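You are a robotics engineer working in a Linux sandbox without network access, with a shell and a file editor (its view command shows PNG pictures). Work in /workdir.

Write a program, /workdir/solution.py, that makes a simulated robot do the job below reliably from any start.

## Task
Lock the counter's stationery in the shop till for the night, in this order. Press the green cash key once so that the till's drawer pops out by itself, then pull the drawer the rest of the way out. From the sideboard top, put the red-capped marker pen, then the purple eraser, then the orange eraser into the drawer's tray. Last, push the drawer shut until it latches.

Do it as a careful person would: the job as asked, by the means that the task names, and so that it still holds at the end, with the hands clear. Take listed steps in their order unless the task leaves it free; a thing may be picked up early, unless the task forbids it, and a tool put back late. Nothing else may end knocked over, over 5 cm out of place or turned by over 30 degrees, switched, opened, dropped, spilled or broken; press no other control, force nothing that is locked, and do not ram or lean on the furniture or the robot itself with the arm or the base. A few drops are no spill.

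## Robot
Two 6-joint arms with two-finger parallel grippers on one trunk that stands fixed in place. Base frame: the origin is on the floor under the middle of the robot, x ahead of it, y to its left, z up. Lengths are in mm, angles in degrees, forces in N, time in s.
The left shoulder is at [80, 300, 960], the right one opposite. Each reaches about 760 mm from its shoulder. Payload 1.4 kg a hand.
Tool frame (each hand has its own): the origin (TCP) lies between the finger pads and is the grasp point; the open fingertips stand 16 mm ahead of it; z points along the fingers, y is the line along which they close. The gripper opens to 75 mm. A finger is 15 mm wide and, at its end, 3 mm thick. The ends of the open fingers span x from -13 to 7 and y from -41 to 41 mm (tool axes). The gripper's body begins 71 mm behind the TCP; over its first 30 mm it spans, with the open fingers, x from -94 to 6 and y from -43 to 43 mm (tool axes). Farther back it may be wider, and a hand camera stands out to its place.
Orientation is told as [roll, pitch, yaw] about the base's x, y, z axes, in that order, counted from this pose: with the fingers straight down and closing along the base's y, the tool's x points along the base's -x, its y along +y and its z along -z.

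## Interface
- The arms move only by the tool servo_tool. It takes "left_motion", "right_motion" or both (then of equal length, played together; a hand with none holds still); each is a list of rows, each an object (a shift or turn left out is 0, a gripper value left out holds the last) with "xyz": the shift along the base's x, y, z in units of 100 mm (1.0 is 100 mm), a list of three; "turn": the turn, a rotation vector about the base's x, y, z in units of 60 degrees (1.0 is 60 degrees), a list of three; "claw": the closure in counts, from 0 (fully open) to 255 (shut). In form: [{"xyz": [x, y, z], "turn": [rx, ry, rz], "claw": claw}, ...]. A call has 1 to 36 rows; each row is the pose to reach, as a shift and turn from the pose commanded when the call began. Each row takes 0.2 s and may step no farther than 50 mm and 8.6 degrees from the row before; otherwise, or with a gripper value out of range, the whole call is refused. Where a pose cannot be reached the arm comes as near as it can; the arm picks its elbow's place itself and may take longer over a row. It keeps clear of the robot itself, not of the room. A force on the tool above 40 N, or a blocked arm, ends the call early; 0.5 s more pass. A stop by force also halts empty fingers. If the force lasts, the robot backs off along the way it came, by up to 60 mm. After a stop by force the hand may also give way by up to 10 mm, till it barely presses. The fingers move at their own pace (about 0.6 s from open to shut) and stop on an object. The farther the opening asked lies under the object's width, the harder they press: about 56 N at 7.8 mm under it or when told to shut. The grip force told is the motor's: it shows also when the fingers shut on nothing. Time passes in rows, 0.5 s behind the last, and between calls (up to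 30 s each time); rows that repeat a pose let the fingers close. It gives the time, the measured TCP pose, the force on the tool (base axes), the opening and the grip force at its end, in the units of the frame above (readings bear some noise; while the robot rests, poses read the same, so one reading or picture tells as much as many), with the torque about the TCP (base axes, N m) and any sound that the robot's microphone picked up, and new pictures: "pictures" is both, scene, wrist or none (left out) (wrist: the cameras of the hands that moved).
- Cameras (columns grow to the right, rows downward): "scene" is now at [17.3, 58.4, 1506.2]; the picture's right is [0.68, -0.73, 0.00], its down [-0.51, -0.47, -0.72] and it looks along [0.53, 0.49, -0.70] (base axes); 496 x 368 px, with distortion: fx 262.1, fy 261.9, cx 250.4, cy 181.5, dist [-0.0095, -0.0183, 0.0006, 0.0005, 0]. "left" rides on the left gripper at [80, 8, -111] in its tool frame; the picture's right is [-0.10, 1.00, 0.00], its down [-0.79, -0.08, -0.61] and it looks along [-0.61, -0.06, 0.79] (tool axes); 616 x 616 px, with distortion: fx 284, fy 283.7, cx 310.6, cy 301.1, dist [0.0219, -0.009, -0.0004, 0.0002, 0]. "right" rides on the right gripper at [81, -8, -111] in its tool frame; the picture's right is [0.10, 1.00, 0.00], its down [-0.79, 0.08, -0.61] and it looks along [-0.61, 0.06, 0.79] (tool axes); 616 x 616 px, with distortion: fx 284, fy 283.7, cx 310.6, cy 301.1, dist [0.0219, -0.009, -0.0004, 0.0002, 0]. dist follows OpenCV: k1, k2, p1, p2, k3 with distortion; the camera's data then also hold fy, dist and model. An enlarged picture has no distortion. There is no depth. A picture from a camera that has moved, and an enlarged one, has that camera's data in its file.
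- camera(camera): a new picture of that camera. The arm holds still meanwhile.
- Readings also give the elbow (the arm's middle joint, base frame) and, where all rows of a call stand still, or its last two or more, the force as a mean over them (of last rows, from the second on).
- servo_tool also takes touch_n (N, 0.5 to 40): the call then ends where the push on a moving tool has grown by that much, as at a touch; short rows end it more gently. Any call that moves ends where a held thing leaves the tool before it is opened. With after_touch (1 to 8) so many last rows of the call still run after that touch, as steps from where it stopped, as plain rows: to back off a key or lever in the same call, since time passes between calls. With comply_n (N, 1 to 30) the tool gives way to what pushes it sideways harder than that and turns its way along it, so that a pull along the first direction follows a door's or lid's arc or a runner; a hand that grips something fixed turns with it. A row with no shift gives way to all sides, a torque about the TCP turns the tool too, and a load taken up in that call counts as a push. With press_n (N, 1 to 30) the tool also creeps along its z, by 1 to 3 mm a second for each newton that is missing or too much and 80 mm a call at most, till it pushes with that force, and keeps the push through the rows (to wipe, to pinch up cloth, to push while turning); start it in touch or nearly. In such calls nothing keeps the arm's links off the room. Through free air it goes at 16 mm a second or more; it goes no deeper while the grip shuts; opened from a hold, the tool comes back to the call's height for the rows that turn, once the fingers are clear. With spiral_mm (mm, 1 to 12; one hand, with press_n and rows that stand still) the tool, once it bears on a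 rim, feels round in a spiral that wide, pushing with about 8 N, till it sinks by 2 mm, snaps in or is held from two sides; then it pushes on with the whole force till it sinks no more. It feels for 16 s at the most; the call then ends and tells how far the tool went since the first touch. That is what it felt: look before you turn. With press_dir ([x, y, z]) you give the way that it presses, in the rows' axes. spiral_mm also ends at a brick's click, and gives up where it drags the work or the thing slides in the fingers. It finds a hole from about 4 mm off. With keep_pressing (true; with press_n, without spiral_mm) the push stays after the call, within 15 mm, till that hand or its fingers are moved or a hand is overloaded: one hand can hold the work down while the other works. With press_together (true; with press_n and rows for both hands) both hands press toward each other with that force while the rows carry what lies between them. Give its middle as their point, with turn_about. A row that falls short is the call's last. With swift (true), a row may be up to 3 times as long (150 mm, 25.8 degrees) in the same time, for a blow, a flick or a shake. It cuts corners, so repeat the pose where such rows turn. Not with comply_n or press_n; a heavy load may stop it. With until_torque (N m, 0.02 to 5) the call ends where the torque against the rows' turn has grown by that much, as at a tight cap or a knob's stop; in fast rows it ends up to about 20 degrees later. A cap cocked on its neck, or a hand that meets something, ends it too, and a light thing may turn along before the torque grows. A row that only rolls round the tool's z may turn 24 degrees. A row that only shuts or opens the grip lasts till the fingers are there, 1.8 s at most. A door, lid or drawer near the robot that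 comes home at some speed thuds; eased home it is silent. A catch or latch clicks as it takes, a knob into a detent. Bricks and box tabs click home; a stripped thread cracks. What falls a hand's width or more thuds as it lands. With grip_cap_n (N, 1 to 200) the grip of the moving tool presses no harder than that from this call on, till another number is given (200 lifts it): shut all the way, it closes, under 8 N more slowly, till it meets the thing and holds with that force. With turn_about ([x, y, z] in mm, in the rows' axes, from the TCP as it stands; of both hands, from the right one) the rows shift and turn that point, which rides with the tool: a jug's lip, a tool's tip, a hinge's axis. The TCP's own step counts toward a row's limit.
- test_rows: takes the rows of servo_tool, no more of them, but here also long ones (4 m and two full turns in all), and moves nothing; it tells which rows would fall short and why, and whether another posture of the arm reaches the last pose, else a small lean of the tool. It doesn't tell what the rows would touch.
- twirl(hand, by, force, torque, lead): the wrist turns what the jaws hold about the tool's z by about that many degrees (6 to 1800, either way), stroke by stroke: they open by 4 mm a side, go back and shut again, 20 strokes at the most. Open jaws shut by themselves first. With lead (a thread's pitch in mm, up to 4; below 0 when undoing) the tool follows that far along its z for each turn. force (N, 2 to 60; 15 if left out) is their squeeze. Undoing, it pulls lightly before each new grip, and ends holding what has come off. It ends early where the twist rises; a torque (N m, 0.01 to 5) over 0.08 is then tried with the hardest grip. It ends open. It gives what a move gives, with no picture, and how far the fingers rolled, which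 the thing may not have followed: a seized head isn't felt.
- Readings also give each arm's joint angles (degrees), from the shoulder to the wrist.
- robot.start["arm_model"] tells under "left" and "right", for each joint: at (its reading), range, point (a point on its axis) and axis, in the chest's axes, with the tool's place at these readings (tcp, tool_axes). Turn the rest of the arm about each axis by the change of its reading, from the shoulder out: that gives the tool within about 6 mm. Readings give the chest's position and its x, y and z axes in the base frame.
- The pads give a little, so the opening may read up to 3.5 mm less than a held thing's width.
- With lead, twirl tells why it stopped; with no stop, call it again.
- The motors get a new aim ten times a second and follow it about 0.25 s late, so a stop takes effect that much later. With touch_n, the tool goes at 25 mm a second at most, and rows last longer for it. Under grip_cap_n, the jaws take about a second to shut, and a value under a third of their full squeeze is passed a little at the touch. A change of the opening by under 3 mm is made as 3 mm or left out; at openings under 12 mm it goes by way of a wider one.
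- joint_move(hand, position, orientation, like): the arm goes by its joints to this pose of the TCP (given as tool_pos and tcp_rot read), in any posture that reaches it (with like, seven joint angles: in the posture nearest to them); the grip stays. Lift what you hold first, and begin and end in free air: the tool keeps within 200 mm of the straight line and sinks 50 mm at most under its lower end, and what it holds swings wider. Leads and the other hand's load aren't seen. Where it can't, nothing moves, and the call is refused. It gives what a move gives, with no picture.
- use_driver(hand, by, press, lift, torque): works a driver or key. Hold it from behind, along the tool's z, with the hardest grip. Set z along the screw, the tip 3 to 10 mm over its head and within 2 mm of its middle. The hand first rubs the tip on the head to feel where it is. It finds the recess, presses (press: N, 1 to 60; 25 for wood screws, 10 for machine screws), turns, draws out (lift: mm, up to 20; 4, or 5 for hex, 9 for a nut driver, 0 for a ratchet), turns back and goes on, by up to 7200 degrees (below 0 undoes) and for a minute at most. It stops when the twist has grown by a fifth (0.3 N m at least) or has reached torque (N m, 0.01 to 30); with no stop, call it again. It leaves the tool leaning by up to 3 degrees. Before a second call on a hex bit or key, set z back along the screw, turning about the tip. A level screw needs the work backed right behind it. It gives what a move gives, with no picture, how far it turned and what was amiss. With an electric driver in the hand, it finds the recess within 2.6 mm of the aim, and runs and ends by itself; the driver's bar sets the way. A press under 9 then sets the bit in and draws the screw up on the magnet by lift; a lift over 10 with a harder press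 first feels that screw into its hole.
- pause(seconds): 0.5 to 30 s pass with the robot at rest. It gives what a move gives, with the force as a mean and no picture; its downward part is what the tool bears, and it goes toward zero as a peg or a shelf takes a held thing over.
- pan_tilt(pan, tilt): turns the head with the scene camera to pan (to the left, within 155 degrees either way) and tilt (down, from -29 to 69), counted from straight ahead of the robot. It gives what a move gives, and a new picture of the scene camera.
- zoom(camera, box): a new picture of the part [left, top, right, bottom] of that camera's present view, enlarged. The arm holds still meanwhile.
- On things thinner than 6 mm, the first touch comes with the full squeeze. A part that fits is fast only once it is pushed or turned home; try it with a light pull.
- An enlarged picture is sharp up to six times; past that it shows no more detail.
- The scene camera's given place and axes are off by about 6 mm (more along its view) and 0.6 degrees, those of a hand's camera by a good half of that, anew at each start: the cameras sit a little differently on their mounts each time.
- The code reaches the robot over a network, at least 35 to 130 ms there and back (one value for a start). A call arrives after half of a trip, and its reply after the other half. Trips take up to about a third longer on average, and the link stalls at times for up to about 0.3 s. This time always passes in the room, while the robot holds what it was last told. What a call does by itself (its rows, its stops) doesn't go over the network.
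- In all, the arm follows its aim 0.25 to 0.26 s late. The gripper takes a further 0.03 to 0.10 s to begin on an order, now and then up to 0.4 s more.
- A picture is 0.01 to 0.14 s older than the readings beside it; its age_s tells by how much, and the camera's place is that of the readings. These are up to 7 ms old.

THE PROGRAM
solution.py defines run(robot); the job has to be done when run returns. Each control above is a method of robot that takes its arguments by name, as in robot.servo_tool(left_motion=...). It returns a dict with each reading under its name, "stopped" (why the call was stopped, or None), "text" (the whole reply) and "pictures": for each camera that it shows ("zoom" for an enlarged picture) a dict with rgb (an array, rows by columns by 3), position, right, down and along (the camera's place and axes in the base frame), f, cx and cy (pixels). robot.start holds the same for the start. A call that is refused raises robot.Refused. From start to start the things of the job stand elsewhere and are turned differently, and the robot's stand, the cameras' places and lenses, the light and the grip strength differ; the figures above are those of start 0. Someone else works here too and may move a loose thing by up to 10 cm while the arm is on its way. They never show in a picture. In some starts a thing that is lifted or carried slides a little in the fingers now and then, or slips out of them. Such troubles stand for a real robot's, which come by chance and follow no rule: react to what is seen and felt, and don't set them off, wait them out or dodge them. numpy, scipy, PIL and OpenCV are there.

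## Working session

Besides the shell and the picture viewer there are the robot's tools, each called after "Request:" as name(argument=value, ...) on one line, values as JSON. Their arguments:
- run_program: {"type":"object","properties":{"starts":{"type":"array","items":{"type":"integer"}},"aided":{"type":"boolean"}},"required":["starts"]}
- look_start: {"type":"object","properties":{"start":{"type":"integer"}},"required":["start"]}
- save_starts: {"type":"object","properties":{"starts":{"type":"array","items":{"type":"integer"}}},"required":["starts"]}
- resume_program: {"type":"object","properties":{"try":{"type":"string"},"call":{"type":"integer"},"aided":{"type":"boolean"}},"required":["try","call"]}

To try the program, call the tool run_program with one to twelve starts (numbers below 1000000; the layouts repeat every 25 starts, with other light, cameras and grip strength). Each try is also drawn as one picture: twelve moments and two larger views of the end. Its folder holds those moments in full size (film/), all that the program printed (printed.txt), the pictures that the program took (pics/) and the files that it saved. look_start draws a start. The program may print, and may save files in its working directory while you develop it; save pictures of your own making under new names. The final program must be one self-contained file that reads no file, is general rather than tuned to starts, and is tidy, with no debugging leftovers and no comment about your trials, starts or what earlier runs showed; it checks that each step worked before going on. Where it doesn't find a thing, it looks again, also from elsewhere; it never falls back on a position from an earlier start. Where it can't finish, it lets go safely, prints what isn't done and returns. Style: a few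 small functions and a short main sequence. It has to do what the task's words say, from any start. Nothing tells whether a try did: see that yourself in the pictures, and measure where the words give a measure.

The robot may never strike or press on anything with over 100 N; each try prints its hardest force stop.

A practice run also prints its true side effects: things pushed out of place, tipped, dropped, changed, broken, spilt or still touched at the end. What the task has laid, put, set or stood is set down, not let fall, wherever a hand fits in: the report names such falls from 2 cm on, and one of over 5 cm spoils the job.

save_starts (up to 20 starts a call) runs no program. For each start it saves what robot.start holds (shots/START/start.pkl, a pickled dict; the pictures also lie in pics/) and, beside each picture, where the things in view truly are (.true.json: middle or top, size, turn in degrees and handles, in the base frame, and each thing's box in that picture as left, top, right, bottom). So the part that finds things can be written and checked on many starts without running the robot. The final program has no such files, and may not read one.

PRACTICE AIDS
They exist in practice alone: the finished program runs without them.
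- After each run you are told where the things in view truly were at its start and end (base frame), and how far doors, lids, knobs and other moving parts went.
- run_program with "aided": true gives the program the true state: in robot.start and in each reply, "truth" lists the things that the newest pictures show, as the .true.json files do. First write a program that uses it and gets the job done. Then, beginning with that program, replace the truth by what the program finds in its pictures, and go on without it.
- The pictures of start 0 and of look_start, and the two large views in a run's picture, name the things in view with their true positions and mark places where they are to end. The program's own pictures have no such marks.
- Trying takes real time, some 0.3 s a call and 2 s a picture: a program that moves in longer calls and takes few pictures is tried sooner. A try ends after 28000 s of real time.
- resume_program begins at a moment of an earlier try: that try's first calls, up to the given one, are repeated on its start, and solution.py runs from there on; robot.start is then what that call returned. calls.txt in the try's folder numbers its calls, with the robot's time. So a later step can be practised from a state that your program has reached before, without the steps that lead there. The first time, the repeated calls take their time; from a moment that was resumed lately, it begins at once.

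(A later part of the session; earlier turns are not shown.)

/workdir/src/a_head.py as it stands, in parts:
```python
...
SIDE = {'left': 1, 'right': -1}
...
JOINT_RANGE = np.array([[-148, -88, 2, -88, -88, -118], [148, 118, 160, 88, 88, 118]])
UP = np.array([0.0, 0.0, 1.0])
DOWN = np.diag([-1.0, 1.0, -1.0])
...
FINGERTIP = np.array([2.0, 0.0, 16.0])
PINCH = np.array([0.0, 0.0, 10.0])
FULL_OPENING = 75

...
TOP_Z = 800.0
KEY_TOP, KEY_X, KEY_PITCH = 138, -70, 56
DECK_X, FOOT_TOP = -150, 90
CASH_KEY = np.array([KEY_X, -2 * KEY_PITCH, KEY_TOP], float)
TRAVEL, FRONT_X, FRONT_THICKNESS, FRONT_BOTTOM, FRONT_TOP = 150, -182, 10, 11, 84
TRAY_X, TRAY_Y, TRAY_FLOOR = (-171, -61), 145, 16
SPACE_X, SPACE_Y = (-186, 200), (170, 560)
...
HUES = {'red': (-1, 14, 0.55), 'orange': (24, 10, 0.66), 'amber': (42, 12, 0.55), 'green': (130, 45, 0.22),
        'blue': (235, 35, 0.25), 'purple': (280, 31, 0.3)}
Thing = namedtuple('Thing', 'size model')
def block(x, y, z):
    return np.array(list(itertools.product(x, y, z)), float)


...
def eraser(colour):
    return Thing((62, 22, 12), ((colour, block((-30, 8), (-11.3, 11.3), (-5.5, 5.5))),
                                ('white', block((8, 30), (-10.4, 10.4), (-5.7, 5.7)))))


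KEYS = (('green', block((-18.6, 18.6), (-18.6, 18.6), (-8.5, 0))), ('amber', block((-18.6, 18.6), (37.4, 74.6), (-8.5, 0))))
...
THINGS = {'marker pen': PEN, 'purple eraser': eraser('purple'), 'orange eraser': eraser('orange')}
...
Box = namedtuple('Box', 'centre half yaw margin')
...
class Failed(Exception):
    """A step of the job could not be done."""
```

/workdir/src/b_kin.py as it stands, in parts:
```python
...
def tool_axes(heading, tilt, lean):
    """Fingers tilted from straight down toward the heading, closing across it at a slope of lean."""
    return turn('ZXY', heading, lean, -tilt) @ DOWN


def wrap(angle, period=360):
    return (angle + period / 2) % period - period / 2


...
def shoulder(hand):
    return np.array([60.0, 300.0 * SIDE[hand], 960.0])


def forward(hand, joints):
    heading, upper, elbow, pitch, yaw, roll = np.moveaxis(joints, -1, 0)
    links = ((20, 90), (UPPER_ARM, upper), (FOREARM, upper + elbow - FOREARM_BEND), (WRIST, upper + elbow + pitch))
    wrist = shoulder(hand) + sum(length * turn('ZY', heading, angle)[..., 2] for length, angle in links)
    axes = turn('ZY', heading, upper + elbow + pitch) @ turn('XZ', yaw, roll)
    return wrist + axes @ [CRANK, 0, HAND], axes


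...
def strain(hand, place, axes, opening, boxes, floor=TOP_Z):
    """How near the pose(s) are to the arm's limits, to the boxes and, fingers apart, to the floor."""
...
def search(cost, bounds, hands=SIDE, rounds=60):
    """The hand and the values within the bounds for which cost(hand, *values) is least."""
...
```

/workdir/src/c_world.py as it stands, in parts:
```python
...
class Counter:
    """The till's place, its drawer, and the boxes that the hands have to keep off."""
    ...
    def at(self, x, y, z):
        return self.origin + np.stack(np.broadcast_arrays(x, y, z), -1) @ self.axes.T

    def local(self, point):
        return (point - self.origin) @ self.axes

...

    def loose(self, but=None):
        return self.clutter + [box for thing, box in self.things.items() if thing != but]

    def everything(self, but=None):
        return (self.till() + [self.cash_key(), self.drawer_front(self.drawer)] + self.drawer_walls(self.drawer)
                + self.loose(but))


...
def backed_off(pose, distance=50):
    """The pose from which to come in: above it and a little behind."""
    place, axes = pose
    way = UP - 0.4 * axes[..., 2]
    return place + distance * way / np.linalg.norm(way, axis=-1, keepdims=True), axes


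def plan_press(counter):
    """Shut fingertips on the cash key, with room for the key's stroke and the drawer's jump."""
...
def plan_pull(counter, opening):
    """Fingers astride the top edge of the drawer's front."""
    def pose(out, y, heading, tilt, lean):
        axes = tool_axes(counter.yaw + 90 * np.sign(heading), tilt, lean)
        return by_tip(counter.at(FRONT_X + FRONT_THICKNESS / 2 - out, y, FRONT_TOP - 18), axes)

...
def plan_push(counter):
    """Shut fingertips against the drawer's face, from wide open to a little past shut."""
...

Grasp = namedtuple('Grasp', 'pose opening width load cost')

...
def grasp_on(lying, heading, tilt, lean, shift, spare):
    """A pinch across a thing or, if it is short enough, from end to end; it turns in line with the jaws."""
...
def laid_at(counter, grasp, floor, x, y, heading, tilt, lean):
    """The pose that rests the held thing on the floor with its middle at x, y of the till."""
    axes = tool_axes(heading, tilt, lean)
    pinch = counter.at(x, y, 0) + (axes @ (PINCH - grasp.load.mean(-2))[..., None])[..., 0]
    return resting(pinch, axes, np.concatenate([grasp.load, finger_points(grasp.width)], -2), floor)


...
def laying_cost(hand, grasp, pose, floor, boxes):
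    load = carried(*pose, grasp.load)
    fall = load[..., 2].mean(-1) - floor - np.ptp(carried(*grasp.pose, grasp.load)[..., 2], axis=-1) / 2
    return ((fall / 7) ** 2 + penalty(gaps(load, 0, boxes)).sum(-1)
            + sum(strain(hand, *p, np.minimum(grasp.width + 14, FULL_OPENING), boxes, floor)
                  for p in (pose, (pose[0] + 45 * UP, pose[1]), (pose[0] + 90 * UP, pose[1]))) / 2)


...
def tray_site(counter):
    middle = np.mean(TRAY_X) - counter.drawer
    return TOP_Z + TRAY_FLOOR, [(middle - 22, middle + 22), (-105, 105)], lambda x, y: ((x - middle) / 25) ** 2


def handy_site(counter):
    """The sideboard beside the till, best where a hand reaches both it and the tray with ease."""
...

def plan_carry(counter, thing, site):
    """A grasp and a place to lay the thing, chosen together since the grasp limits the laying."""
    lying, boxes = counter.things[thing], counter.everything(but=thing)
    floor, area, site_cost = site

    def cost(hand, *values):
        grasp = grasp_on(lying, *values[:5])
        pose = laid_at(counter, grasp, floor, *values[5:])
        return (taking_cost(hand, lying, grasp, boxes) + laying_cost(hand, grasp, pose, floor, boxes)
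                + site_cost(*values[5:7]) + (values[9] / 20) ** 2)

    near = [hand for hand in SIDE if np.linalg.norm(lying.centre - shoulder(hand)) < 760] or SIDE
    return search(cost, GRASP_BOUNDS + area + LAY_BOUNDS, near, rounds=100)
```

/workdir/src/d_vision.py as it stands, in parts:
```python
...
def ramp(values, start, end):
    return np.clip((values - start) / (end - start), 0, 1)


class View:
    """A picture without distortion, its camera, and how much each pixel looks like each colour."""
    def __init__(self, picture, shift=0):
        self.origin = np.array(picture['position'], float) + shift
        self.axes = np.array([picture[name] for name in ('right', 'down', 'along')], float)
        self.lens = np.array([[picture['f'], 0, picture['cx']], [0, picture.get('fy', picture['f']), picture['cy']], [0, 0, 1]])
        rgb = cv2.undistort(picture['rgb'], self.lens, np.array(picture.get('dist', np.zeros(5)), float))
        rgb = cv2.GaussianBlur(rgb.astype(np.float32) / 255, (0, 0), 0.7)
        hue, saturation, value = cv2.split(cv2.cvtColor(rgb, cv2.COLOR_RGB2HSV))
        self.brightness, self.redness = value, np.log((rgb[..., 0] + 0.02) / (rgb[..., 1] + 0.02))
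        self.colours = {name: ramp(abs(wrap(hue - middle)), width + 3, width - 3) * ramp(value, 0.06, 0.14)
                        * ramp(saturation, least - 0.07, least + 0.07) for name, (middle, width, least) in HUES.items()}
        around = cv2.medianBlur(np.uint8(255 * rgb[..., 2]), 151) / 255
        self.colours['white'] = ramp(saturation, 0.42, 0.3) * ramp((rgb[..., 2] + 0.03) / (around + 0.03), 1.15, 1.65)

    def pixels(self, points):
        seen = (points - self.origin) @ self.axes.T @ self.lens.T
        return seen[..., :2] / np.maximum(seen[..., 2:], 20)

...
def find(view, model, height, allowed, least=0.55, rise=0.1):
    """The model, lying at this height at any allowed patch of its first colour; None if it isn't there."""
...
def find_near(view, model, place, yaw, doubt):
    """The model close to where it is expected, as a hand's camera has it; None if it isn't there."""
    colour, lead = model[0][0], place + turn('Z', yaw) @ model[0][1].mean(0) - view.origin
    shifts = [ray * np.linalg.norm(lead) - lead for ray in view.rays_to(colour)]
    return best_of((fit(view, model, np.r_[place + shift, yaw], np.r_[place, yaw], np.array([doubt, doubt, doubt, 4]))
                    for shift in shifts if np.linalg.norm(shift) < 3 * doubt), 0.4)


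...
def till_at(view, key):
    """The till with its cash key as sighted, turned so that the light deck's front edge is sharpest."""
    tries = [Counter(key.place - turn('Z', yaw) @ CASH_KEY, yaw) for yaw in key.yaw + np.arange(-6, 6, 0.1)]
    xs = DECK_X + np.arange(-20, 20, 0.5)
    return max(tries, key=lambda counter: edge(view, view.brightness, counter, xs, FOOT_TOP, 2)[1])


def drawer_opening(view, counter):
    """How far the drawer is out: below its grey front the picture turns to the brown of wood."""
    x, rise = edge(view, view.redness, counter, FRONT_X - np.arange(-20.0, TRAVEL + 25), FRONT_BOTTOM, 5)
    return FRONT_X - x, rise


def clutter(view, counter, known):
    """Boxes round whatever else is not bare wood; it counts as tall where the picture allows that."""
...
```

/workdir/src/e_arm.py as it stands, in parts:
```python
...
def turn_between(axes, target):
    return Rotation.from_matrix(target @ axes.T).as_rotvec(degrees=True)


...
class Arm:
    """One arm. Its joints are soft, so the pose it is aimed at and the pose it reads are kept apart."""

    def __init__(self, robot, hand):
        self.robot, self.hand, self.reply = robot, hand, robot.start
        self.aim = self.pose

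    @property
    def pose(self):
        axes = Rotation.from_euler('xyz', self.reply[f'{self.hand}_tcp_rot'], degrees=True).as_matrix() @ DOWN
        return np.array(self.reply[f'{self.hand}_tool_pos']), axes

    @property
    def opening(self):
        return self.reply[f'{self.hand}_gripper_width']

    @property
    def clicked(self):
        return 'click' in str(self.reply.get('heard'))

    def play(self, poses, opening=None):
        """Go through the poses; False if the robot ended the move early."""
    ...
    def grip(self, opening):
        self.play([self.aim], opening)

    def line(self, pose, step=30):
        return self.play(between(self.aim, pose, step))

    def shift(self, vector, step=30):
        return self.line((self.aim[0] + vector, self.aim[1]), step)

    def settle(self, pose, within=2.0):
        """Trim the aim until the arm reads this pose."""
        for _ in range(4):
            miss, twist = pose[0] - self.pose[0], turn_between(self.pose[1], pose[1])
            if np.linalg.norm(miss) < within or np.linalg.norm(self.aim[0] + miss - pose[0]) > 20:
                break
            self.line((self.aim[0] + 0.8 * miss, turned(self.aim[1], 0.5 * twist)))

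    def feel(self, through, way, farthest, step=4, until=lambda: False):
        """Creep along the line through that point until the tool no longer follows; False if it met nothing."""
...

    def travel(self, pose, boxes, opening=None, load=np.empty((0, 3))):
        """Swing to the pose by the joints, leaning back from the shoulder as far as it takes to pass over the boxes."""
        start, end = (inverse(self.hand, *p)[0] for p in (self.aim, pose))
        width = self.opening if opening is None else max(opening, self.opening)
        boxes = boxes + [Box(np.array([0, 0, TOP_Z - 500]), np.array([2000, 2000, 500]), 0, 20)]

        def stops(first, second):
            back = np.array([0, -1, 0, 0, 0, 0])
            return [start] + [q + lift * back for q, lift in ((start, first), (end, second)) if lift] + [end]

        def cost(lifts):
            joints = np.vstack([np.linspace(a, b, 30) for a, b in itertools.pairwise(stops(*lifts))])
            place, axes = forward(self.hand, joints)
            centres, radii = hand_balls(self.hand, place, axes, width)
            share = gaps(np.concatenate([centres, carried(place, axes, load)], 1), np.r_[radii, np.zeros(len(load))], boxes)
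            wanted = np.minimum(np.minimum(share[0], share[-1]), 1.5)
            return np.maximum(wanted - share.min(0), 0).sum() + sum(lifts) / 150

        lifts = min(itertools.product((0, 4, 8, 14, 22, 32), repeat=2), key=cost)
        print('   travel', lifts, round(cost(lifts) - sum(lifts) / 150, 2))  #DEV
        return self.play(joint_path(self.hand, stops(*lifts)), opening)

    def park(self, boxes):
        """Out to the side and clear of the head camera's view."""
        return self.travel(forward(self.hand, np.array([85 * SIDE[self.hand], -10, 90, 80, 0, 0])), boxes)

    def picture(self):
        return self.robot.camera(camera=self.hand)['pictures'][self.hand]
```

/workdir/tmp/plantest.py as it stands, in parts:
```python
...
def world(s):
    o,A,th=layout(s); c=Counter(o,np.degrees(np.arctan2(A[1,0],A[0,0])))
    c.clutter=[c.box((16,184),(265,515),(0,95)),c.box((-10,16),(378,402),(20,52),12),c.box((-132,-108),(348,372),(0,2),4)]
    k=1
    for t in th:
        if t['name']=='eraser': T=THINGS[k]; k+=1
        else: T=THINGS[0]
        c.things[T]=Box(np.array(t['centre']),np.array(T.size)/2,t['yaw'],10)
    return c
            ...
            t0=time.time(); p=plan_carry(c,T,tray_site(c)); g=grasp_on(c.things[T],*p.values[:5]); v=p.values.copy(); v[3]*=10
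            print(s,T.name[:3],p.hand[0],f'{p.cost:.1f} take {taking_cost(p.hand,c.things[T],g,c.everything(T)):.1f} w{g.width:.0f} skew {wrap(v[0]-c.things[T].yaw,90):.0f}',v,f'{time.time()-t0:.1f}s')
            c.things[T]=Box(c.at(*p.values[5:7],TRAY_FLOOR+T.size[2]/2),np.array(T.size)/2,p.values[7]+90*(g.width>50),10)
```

View /workdir/tmp/a.png

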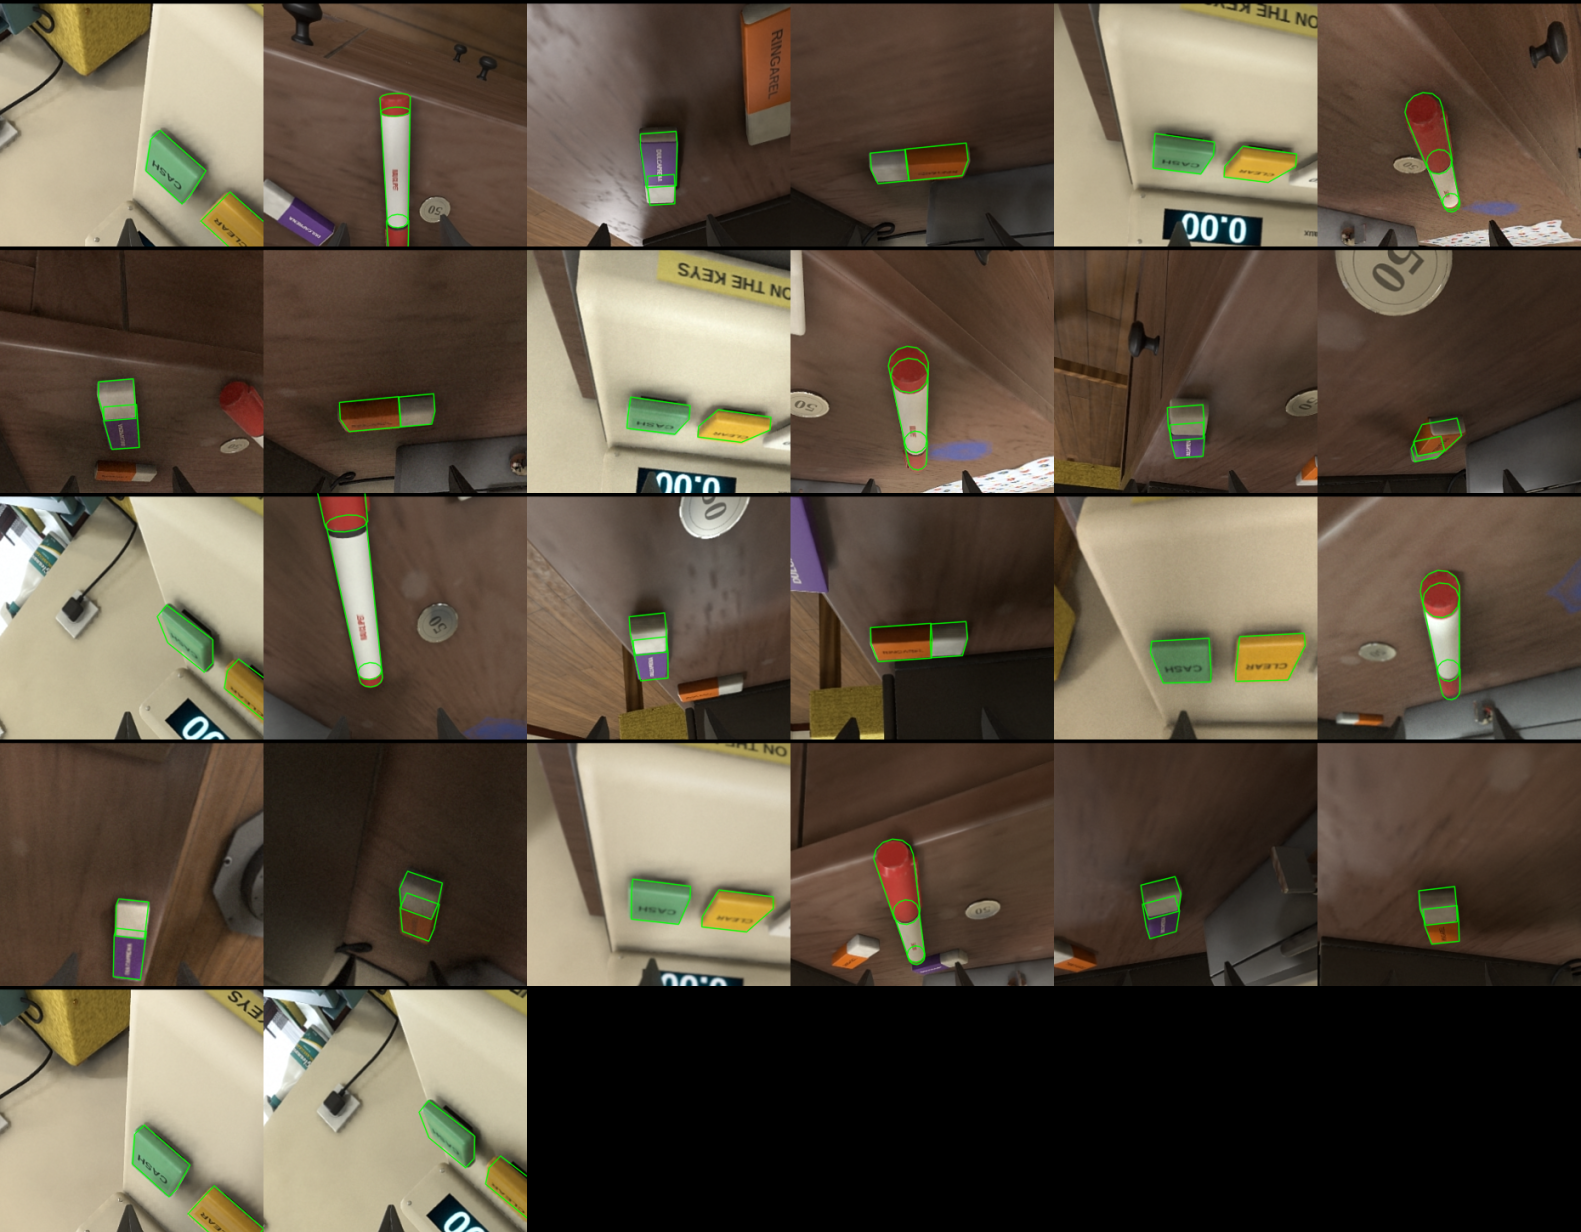

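```bash
cd /workdir && python3 - <<'E'
s=open('/workdir/src/a_head.py').read()
s=s.replace("""                                ('white', block((8, 30), (-10.4, 10.4), (-5.7, 5.7)))))""","""                                ('white', block((8, 30), (-10.4, 10.4), (-5.7, 5.7))),
                                ('white', block((-30.5, -30), (-10, 10), (-5, 5)))))""")
s=s.replace("'purple': (280, 31, 0.3)","'purple': (285, 36, 0.26)")
open('/workdir/src/a_head.py','w').write(s)

s=open('/workdir/src/d_vision.py').read()
s=s.replace("""        self.colours = {name: ramp(abs(wrap(hue - middle)), width + 3, width - 3) * ramp(value, 0.06, 0.14)
                        * ramp(saturation, least - 0.07, least + 0.07) for name, (middle, width, least) in HUES.items()}
""","""        self.colours = {}
        for name, (middle, spread, least) in HUES.items():
            likeness = (ramp(abs(wrap(hue - middle)), spread + 3, spread - 3) * ramp(value, 0.06, 0.14)
                        * ramp(saturation, least - 0.07, least + 0.07))
            self.colours[name] = cv2.morphologyEx(likeness, cv2.MORPH_CLOSE, np.ones((5, 5)))
""")
s=s.replace("    return FRONT_X - x, rise\n","    return FRONT_X - x if rise > 0.07 else None\n")
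s+='''class Head:
    """The head camera. Its given place is a little off; shift makes up for that."""

    def __init__(self, robot):
        self.robot, self.shift, self.picture = robot, np.zeros(3), robot.start['pictures']['scene']

    def turn(self, pan, tilt):
        self.picture = self.robot.pan_tilt(pan=float(pan), tilt=float(tilt))['pictures']['scene']
        return View(self.picture, self.shift)

    def face(self, point):
        x, y, z = point - self.picture['position']
        self.turn(*np.degrees([np.arctan2(y, x), np.arctan2(-z, np.hypot(x, y))]))

    def zoom(self, point, radius):
        view = View(self.picture, self.shift)
        half = np.array([4 / 3, 1]) * radius * self.picture['f'] / ((point - view.origin) @ view.axes[2])
        box = np.clip([view.pixels(point) - half, view.pixels(point) + half], 0, view.redness.shape[::-1])
        return View(self.robot.zoom(camera='scene', box=box.astype(int).ravel().tolist())['pictures']['zoom'], self.shift)


'''
open('/workdir/src/d_vision.py','w').write(s)

s=open('/workdir/src/e_arm.py').read()
a=s.index("    def settle("); b=s.index("    def travel(")
s=s[:a]+'''    def feel(self, through, way, lag, beyond):
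        """Creep along the line through that point, and at most so far beyond it, until something clicks or holds
        the tool back by lag more than the joints' friction does. Tells how far short of the point it ended."""
        friction = abs(way[2]) * np.linalg.norm((through - shoulder(self.hand))[:2]) / 45
        while (short := (through - self.pose[0]) @ way) > -beyond:
            if (self.aim[0] - self.pose[0]) @ way > friction + lag + np.clip(short - 3, 0, 8):
                break
            aside = np.clip(0.6 * (through - self.pose[0] - short * way), -2.5, 2.5)
            if not self.play([(self.aim[0] + 4 * way + aside, self.aim[1])]) or self.clicked:
                break
        return (through - self.pose[0]) @ way

    def lower(self, pose, lag, beyond):
        """Come down to the pose, the last stretch by feel."""
        self.line((pose[0] + 12 * UP, pose[1]), 15)
        return self.feel(pose[0], -UP, lag, beyond)

'''+s[b:]
s=s.replace('''    @property
    def clicked(self):''','''    @property
    def holding(self):
        return self.opening > 5 and self.reply[f'{self.hand}_grasp_force'] > 10

    @property
    def clicked(self):''')
a=s.index("    def park(")
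s=s[:a]+'''    def park(self, boxes):
        """Out to the side and clear of the head camera's view."""
        pose = forward(self.hand, PARKED * [SIDE[self.hand], 1, 1, 1, 1, 1])
        if np.linalg.norm(self.pose[0] - pose[0]) > 50:
            self.line(backed_off(self.aim, 40))
            self.travel(pose, boxes)
            if np.linalg.norm(self.pose[0] - self.aim[0]) > 10:
                self.aim = self.pose

    def view(self):
        return View(self.robot.camera(camera=self.hand)['pictures'][self.hand])


'''
open('/workdir/src/e_arm.py','w').write(s)

s=open('/workdir/src/a_head.py').read()
s=s.replace("UP = np.array","PARKED = np.array([85, -10, 90, 80, 0, 0])\nUP = np.array")
s=s.replace("PINCH = np.array","CAMERA, SIGHT = np.array([80.0, 0.0, -111.0]), np.array([-0.17, 0.0, 0.98])\nPINCH = np.array")
s=s.replace("DECK_X, FOOT_TOP","DECK_X, FOOT_TOP")
open('/workdir/src/a_head.py','w').write(s)

s=open('/workdir/src/c_world.py').read()
s=s.replace('''    def loose(self, but=None):''','''    def tray(self):
        return self.box(np.subtract(TRAY_X, self.drawer), (-TRAY_Y, TRAY_Y), (TRAY_FLOOR, 60))

    def in_tray(self, thing):
        ends = thing.centre + np.outer([-1, 1], turn('Z', thing.yaw)[:, 0]) * (thing.half[0] - 12)
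        return np.all(abs((ends - self.tray().centre) @ self.axes)[:, :2] < self.tray().half[:2])

    def loose(self, but=None):''')
s=s.replace("for thing, box in self.things.items() if thing != but","for name, box in self.things.items() if name != but")
s=s.replace("FRONT_TOP - 18","FRONT_TOP - 25")
s=s.replace('''Grasp = namedtuple''','''def plan_look(counter, point):
    """A hand's camera over the point, looking down as steeply as it can."""
    def pose(heading, tilt, distance):
        axes = tool_axes(heading, tilt, 0)
        return point - axes @ CAMERA - distance[..., None] * (axes @ SIGHT), axes

    def cost(hand, heading, tilt, distance):
        return (strain(hand, *pose(heading, tilt, distance), FULL_OPENING, counter.everything(), TOP_Z + 100)
                + ((tilt + 10) / 30) ** 2 + ((distance - 260) / 60) ** 2)

    plan = search(cost, [(-120, 120), (-10, 50), (230, 330)])
    return plan, pose(*plan.values)


Grasp = namedtuple''')
s=s.replace("(fall / 7) ** 2","(fall / 10) ** 2")
s=s.replace("def plan_carry(counter, thing, site):","def plan_carry(counter, name, site):").replace("counter.things[thing], counter.everything(but=thing)","counter.things[name], counter.everything(but=name)")
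open('/workdir/src/c_world.py','w').write(s)
E
cat > src/f_job.py <<'E'
# ---------------------------------------------------------------- the job

class Job:
    """The robot's arms and head, and what they have found out about the counter."""

    def __init__(self, robot):
        self.robot, self.head, self.counter = robot, Head(robot), None
        self.arms = {hand: Arm(robot, hand) for hand in SIDE}

    def park(self, but=None):
        for hand, arm in self.arms.items():
            if hand != but:
                arm.park(self.counter.everything() if self.counter else [])

    def bring(self, hand, pose, opening):
        """That arm at the pose, with the other one out of its way."""
        self.park(but=hand)
        self.arms[hand].travel(pose, self.counter.everything(), opening)
        return self.arms[hand]

    def spot(self, name, view, in_drawer, rise=0.1):
        """Note where the thing lies if the view shows it, in the drawer or else on the sideboard."""
        def allowed(point):
            x, y, _ = self.counter.local(point)
            if in_drawer:
                return FRONT_X - 15 < x + self.counter.drawer < FRONT_X + self.counter.drawer + 15 and abs(y) < TRAY_Y + 30
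            return x > SPACE_X[0] - 30 and y > SPACE_Y[0]

        size, model = THINGS[name]
        seen = find(view, model, TOP_Z + TRAY_FLOOR * in_drawer + size[2] / 2, allowed, 0.5, rise)
        if seen:
            self.counter.things[name] = Box(seen.place, np.array(size) / 2, seen.yaw, 10)
            print('   seen', name, self.counter.local(seen.place), round(seen.yaw), round(seen.share, 2), 'base', seen.place)  #DEV
        return seen is not None

    def survey(self):
        """With both arms out of the way, see how far the drawer is out and where the things lie."""
        counter = self.counter
        self.park()
        for radius in (180, 260):
            drawer = self.head.zoom(counter.at(-240, 0, 50), radius)
            if (out := drawer_opening(drawer, counter)) is not None:
                break
        else:
            raise Failed('the drawer cannot be made out')
        counter.drawer = float(np.clip(out, 0, TRAVEL))
        print('SURVEY drawer', out)  #DEV
        top = self.head.zoom(counter.at(-50, 340, 0), 200)
        counter.things = {name: box for name, box in counter.things.items() if counter.in_tray(box)}
        for name in THINGS:
            self.spot(name, top, False) or self.spot(name, drawer, True)
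        counter.clutter = clutter(top, counter, list(counter.things.values()))

    def locate(self, name):
        """The thing's box; where the head camera missed it, a hand's camera looks from above."""
        counter = self.counter
        for point, in_drawer in ((counter.tray().centre, True), (counter.at(-100, 300, 0), False),
                                 (counter.at(-100, 520, 0), False), (counter.at(40, 230, 0), False)):
            if name not in counter.things:
                plan, pose = plan_look(counter, point)
                print('LOOK', name, plan)  #DEV
                self.spot(name, self.bring(plan.hand, pose, FULL_OPENING).view(), in_drawer, 8)
        if name not in counter.things:
            raise Failed(f'the {name} is nowhere to be seen')
        return counter.things[name]


def close_in(arm, pose, model, place, yaw, doubt):
    """Near the pose in two looks of the hand's camera; tells how far from its place the model is, or None."""
    error = np.zeros(3)
    for distance in (HOVER, 40):
        arm.line(backed_off((pose[0] + error, pose[1]), distance))
        seen = find_near(arm.view(), model, place + error, yaw, doubt)
        print('   close_in', distance, seen and (seen.place - place, round(wrap(seen.yaw - yaw), 1), round(seen.share, 2)))  #DEV
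        if seen is None:
            return None
        error, doubt = seen.place - place, 6
    return error


def find_till(job):
    """Find the till by its green and amber keys."""
    for arm in job.arms.values():
        arm.shift(60 * UP)
    job.park()
    for pan, tilt in (job.robot.start['head pan, tilt'], (0, 40), (45, 40), (-45, 40), (90, 40), (-90, 40)):
        key = find(job.head.turn(pan, tilt), KEYS, TOP_Z + KEY_TOP, lambda spot: np.hypot(*spot[:2]) < 1100, 0.35)
        if key:
            rough = Counter(key.place - turn('Z', key.yaw) @ CASH_KEY, key.yaw)
            job.head.face(rough.at(-130, 130, 0))
            view = job.head.zoom(rough.at(-90, 0, 125), 145)
            if key := find(view, KEYS, TOP_Z + KEY_TOP, lambda spot: True, 0.7):
                job.counter = till_at(view, key)
                print('TILL', job.counter.origin, job.counter.yaw)  #DEV
                return job.survey()
    raise Failed('no till in sight')


def press_key(job):
    """Press the cash key until it clicks. The hand's view of the key also tells how far off the head camera is."""
    counter = job.counter
    for _ in range(5):
        plan, pose = plan_press(counter)
        print('PRESS', plan)  #DEV
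        arm = job.bring(plan.hand, backed_off(pose, HOVER), 0)
        error = close_in(arm, pose, KEYS, counter.at(*CASH_KEY), counter.yaw, 15)
        if error is None:
            find_till(job)
            counter = job.counter
            continue
        counter.origin[:2] += error[:2]
        job.head.shift[:2] += error[:2]
        if np.hypot(*error[:2]) > 10:
            continue
        short = arm.lower((pose[0] + error, pose[1]), 28, 30)
        print('   pressed', short, arm.clicked)  #DEV
        clicked, counter.drawer = arm.clicked, TRAVEL
        arm.line(backed_off(pose, 30))
        job.survey()
        if counter.drawer > 25:
            return
        if clicked:
            break
    raise Failed('the drawer did not pop out')


def pull_drawer(job):
    """Take the drawer by the top edge of its front and pull it to its stop."""
    counter = job.counter
    for _ in range(4):
        plan, pose = plan_pull(counter, 60)
        print('PULL', plan)  #DEV
        arm, way = job.bring(plan.hand, backed_off(pose, HOVER), 60), -counter.axes[:, 0]
        if arm.lower(pose, 2, 0) < 10:
            arm.grip(0)
        print('   gripped', arm.opening, arm.pose[0] - pose[0])  #DEV
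        if arm.holding:
            end = arm.pose[0] + (TRAVEL - counter.drawer) * way
            arm.shift(max(TRAVEL - counter.drawer - 10, 0) * way, 12)
            short = arm.feel(end, way, 14, 30)
            print('   pulled', short)  #DEV
            counter.drawer = TRAVEL
            arm.line(arm.pose)
        arm.grip(40)
        arm.shift(30 * UP)
        job.survey()
        if counter.drawer > TRAVEL - 10:
            return
    raise Failed('the drawer does not come fully out')


def set_down(job, arm, name, grasp, pose, highest):
    """Carry the thing to the pose and let go once it rests there, unless it is held up higher than that."""
    above = (pose[0] + 100 * UP, pose[1])
    arm.travel(above, job.counter.everything(but=name), load=grasp.load)
    if arm.holding:
        short = arm.lower((pose[0] + 8 * UP, pose[1]), 0, 30) + 8
        print('   laid', short, arm.pose[0] - pose[0])  #DEV
        if short < highest:
            arm.grip(arm.opening + 14)
        arm.line(above, 20)


def carry(job, name, plan, site, unseen_too):
    """Pick the thing up and lay it at the site; whatever cannot be laid there goes back where it was."""
    lying = job.counter.things[name]
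    grasp = grasp_on(lying, *plan.values[:5])
    arm = job.bring(plan.hand, backed_off(grasp.pose, HOVER), grasp.opening)
    error = close_in(arm, grasp.pose, THINGS[name].model, lying.centre, lying.yaw, 9)
    if error is None and not unseen_too:
        return
    error = np.zeros(3) if error is None else error
    taken = (grasp.pose[0] + error, grasp.pose[1])
    short = arm.lower(taken, 3, 20)
    arm.grip(0)
    print('   touched', short, arm.pose[0] - taken[0], 'width', arm.opening)  #DEV
    if not grasp.width - 12 < arm.opening < grasp.width + 4:
        arm.grip(grasp.opening)
    arm.line(backed_off(taken), 15)
    try:
        if arm.holding:
            place, axes = laid_at(job.counter, grasp, site[0], *plan.values[5:])
            set_down(job, arm, name, grasp, (place + error, axes), 30)
    finally:
        if arm.holding:
            set_down(job, arm, name, grasp, taken, np.inf)


def fill_tray(job):
    """Put the things in the tray in their order; one that lies awkwardly is first moved to a handier place."""
    counter, tried, moved = job.counter, [], set()
    for _ in range(15):
        name = next((name for name in THINGS if not counter.in_tray(job.locate(name))), None)
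        if name is None:
            return
        if counter.drawer < TRAVEL - 20:
            pull_drawer(job)
            continue
        site = tray_site(counter)
        plan = plan_carry(counter, name, site)
        print('CARRY', name, plan)  #DEV
        if plan.cost > 4 and name not in moved:
            detour = plan_carry(counter, name, handy_site(counter))
            print('  detour', detour)  #DEV
            if detour.cost + 2 < plan.cost:
                plan, site = detour, handy_site(counter)
                moved.add(name)
        centre = counter.things[name].centre
        carry(job, name, plan, site, any(np.linalg.norm(centre - earlier) < 5 for earlier in tried))
        tried.append(centre)
        del counter.things[name]
        job.survey()
    raise Failed(f'the {name} does not end up in the tray')


def shut_drawer(job):
    """Push the drawer's front with shut fingers until the latch clicks and the drawer stays in."""
    counter = job.counter
    for _ in range(3):
        plan, (place, axes) = plan_push(counter)
        print('PUSH', plan)  #DEV
        way = counter.axes[:, 0]
        arm = job.bring(plan.hand, (place - 35 * way + 70 * UP, axes), 0)
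        arm.lower((place - 35 * way, axes), 2, 0)
        arm.shift((35 + counter.drawer - 20) * way, 15)
        short = arm.feel(place + counter.drawer * way, way, 45, 30)
        print('   pushed', short, arm.clicked)  #DEV
        arm.shift(-60 * way)
        job.survey()
        if counter.drawer < 8:
            return
    raise Failed('the drawer does not latch')


def run(robot):
    job = Job(robot)
    steps = [find_till, press_key, pull_drawer, fill_tray, shut_drawer]
    try:
        while steps:
            steps[0](job)
            steps.pop(0)
    except (Failed, robot.Refused) as trouble:
        print(f"Stopped: {trouble}. Not done: {', '.join(step.__name__.replace('_', ' ') for step in steps)}.")
        job.park()
E
sed -i 's/^FULL_OPENING = 75/FULL_OPENING, HOVER = 75, 85/' src/a_head.py
cat > src/z_dev.py <<'E'
np.set_printoptions(suppress=True, precision=1, linewidth=250)
import builtins
def print(*a):
    if str(a[0]).startswith('Stopped'): builtins.print(*a)
    with open('log.txt', 'a') as f: builtins.print(*a, file=f)
KNOWN = ('t:', 'left_', 'right_', 'chest', 'head pan', 'heard')
def log(a):
    r = a.reply
    extra = [l for l in r['text'].split('\n') if l.strip() and not l.startswith(KNOWN)]
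    print(f"      .{r['t']:.0f}s {a.hand[0]} at {a.pose[0]} err {a.pose[0] - a.aim[0]} {np.linalg.norm(turn_between(a.aim[1], a.pose[1])):.1f} F {r[a.hand + '_ft_force']} w {a.opening}", r['stopped'] or '', r.get('heard', ''), *extra)


E
cat > build.sh <<'E'
#!/bin/sh
# dev build: with logging;  ./build.sh final : clean file
cd /workdir/src
if [ "$1" = final ]; then cat a_head.py b_kin.py c_world.py d_vision.py e_arm.py f_job.py | grep -v '#DEV' > ../solution.py
else cat a_head.py z_dev.py b_kin.py c_world.py d_vision.py e_arm.py f_job.py > ../solution.py; fi
python3 -c "import runpy; runpy.run_path('/workdir/solution.py')"
E
chmod +x build.sh && ./build.sh && python3 tmp/v2.py | awk '{printf "%s ", $(NF-1)}'
python3 - <<'E'
s=open('/workdir/tmp/plantest.py').read()
s=s.replace("T=THINGS[k]; k+=1","T=list(THINGS)[k]; k+=1").replace("T=THINGS[0]","T='marker pen'").replace("np.array(T.size)","np.array(THINGS[T].size)").replace("T.size[2]","THINGS[T].size[2]").replace("T.name[:3]","T[:3]")
open('/workdir/tmp/plantest.py','w').write(s)
E
```

```text
0.96 0.92 0.69 0.92 0.93 0.89 0.71 0.85 0.94 0.86 0.80 0.68 0.86 0.88 0.63 0.85 0.99 0.87 0.87 0.79 0.94 0.92 0.64 0.69 0.92 0.87 
```

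Request:
run_program(starts=[122,108,112])

```text
start 122: the program ran to its end; ended at 231 s after 182 calls; force stops 0; side effects: none; picture: runs/009_start122/film.png
truly, at the start (base frame, mm): cash till key middle [808.0, 126.0, 934.0], slid to -0.0 (shut 0.0, open 4.0); till drawer middle [739.0, 216.0, 832.0], slid to 0.0 (shut 0.0, open 150.0); marker pen middle [457.0, 459.0, 809.0], turned -81.0 degrees; till coin tray top [698.0, 175.0, 816.0], turned -45.0 degrees; eraser middle [450.0, 337.0, 806.0], turned 116.0 degrees; eraser middle [533.0, 293.0, 806.0], turned 40.0 degrees; coin middle [438.0, 424.0, 801.0], turned -45.0 degrees; twenty pence till key middle [649.0, 284.0, 934.0], slid to -0.0 (shut 0.0, open 4.0); cash box key middle [509.0, 536.0, 836.0], turned to 0.0 degrees (shut 0.0, open 90.0); fifty pence till key middle [689.0, 245.0, 934.0], slid to -0.0 (shut 0.0, open 4.0); cash box lid middle [571.0, 599.0, 876.0], turned to -0.0 degrees (shut 0.0, open 105.0); one pound fifty till key middle [728.0, 205.0, 934.0], slid to -0.0 (shut 0.0, open 4.0); cash box middle [573.0, 601.0, 826.0], turned -45.0 degrees; top sideboard drawer middle [404.0, 560.0, 630.0], slid to 0.0 (shut 0.0, open 308.0); clear till key middle [768.0, 165.0, 934.0], slid to -0.0 (shut 0.0, open 4.0); shop till middle [778.0, 255.0, 902.0], turned -45.0 degrees
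truly, at the end (base frame, mm): cash till key middle [808.0, 126.0, 934.0], slid to -0.0 (shut 0.0, open 4.0); till drawer middle [739.0, 216.0, 832.0], slid to -0.0 (shut 0.0, open 150.0); marker pen middle [646.0, 216.0, 826.0], turned 135.0 degrees; till coin tray top [698.0, 175.0, 816.0], turned -45.0 degrees; eraser middle [711.0, 196.0, 822.0], turned 127.0 degrees; floral cotton square middle [237.0, 785.0, 801.0], its own corners [[21.0, 788.0, 801.0], [218.0, 585.0, 803.0], [431.0, 777.0, 801.0], [236.0, 980.0, 803.0]], 100% lying open
truly, parts that move: cash till key slides from 0 (shut) to 4 (open) mm: -0 at the start, -0 to 2 on the way, -0 at the end; till drawer slides from 0 (shut) to 150 (open) mm: 0 at the start, 0 to 150 on the way, -0 at the end; twenty pence till key slides from 0 (shut) to 4 (open) mm: -0 at the start, -0 to -0 on the way, -0 at the end; cash box key turns from 0 (shut) to 90 (open) degrees: 0 at the start, 0 to 0 on the way, 0 at the end; fifty pence till key slides from 0 (shut) to 4 (open) mm: -0 at the start, -0 to -0 on the way, -0 at the end; cash box lid turns from 0 (shut) to 105 (open) degrees: -0 at the start, -0 to -0 on the way, -0 at the end; one pound fifty till key slides from 0 (shut) to 4 (open) mm: -0 at the start, -0 to -0 on the way, -0 at the end; top sideboard drawer slides from 0 (shut) to 308 (open) mm: 0 at the start, 0 to 0 on the way, 0 at the end

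start 108: the program ran to its end; ended at 230 s after 171 calls; force stops 0; side effects: none; picture: runs/009_start108/film.png
truly, at the start (base frame, mm): cash till key middle [610.0, -432.0, 934.0], slid to -0.0 (shut 0.0, open 4.0); till drawer middle [626.0, -320.0, 832.0], slid to 0.0 (shut 0.0, open 150.0); marker pen middle [586.0, 81.0, 808.0], turned -24.0 degrees; eraser middle [508.0, -56.0, 806.0], turned -83.0 degrees; eraser middle [686.0, -110.0, 806.0], turned -161.0 degrees; coin middle [560.0, 40.0, 801.0], turned -90.0 degrees; floral cotton square middle [672.0, 437.0, 801.0], its own corners [[522.0, 592.0, 801.0], [518.0, 310.0, 803.0], [804.0, 294.0, 801.0], [810.0, 577.0, 803.0]], 100% lying open; bag of carded red buttons middle [520.0, -825.0, 765.0], turned -86.0 degrees; top sideboard drawer middle [632.0, 160.0, 630.0], slid to 0.0 (shut 0.0, open 308.0); bag of carded blue buttons middle [455.0, -925.0, 765.0], turned -95.0 degrees; cash box lid middle [778.0, 70.0, 876.0], turned to -0.0 degrees (shut 0.0, open 105.0)
truly, at the end (base frame, mm): cash till key middle [610.0, -432.0, 934.0], slid to -0.0 (shut 0.0, open 4.0); till drawer middle [626.0, -320.0, 832.0], slid to -0.0 (shut 0.0, open 150.0); marker pen middle [608.0, -246.0, 826.0], turned 88.0 degrees; eraser middle [569.0, -389.0, 822.0], turned 179.0 degrees; eraser middle [575.0, -333.0, 822.0], turned -177.0 degrees
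truly, parts that move: cash till key slides from 0 (shut) to 4 (open) mm: -0 at the start, -0 to 3.9 on the way, -0 at the end; till drawer slides from 0 (shut) to 150 (open) mm: 0 at the start, 0 to 150 on the way, -0 at the end; top sideboard drawer slides from 0 (shut) to 308 (open) mm: 0 at the start, 0 to 0 on the way, 0 at the end; cash box lid turns from 0 (shut) to 105 (open) degrees: -0 at the start, -0 to -0 on the way, -0 at the end; clear till key slides from 0 (shut) to 4 (open) mm: -0 at the start, -0 to -0 on the way, -0 at the end; one pound fifty till key slides from 0 (shut) to 4 (open) mm: -0 at the start, -0 to -0 on the way, -0 at the end; fifty pence till key slides from 0 (shut) to 4 (open) mm: -0 at the start, -0 to -0 on the way, -0 at the end; twenty pence till key slides from 0 (shut) to 4 (open) mm: -0 at the start, -0 to -0 on the way, -0 at the end

start 112: the program ran to its end; ended at 275 s after 211 calls; force stops 0; side effects: none; picture: runs/009_start112/film.png
truly, at the start (base frame, mm): cash till key middle [710.0, -232.0, 934.0], slid to -0.0 (shut 0.0, open 4.0); till drawer middle [726.0, -120.0, 832.0], slid to 0.0 (shut 0.0, open 150.0); marker pen middle [640.0, 254.0, 809.0], turned -121.0 degrees; eraser middle [631.0, 130.0, 806.0], turned -165.0 degrees; eraser middle [716.0, 150.0, 806.0], turned 88.0 degrees; coin middle [660.0, 240.0, 801.0], turned -90.0 degrees; clear till key middle [710.0, -176.0, 934.0], slid to -0.0 (shut 0.0, open 4.0); one pound fifty till key middle [710.0, -120.0, 934.0], slid to -0.0 (shut 0.0, open 4.0); fifty pence till key middle [710.0, -64.0, 934.0], slid to -0.0 (shut 0.0, open 4.0); bag of carded red buttons middle [620.0, -625.0, 765.0], turned -86.0 degrees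; top sideboard drawer middle [732.0, 360.0, 630.0], slid to 0.0 (shut 0.0, open 308.0); twenty pence till key middle [710.0, -8.0, 934.0], slid to -0.0 (shut 0.0, open 4.0)
truly, at the end (base frame, mm): cash till key middle [710.0, -232.0, 934.0], slid to -0.0 (shut 0.0, open 4.0); till drawer middle [726.0, -120.0, 832.0], slid to -0.0 (shut 0.0, open 150.0); marker pen middle [676.0, -44.0, 824.0], turned 94.0 degrees; eraser middle [704.0, -38.0, 822.0], turned 89.0 degrees
truly, parts that move: cash till key slides from 0 (shut) to 4 (open) mm: -0 at the start, -0 to 3.3 on the way, -0 at the end; till drawer slides from 0 (shut) to 150 (open) mm: 0 at the start, 0 to 150 on the way, -0 at the end; clear till key slides from 0 (shut) to 4 (open) mm: -0 at the start, -0 to -0 on the way, -0 at the end; one pound fifty till key slides from 0 (shut) to 4 (open) mm: -0 at the start, -0 to -0 on the way, -0 at the end; fifty pence till key slides from 0 (shut) to 4 (open) mm: -0 at the start, -0 to -0 on the way, -0 at the end; top sideboard drawer slides from 0 (shut) to 308 (open) mm: 0 at the start, 0 to 0 on the way, 0 at the end; twenty pence till key slides from 0 (shut) to 4 (open) mm: -0 at the start, -0 to -0 on the way, -0 at the end; sealer timer dial turns from 0 (shut) to 150 (open) degrees: 0 at the start, 0 to 0 on the way, 0 at the end
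```

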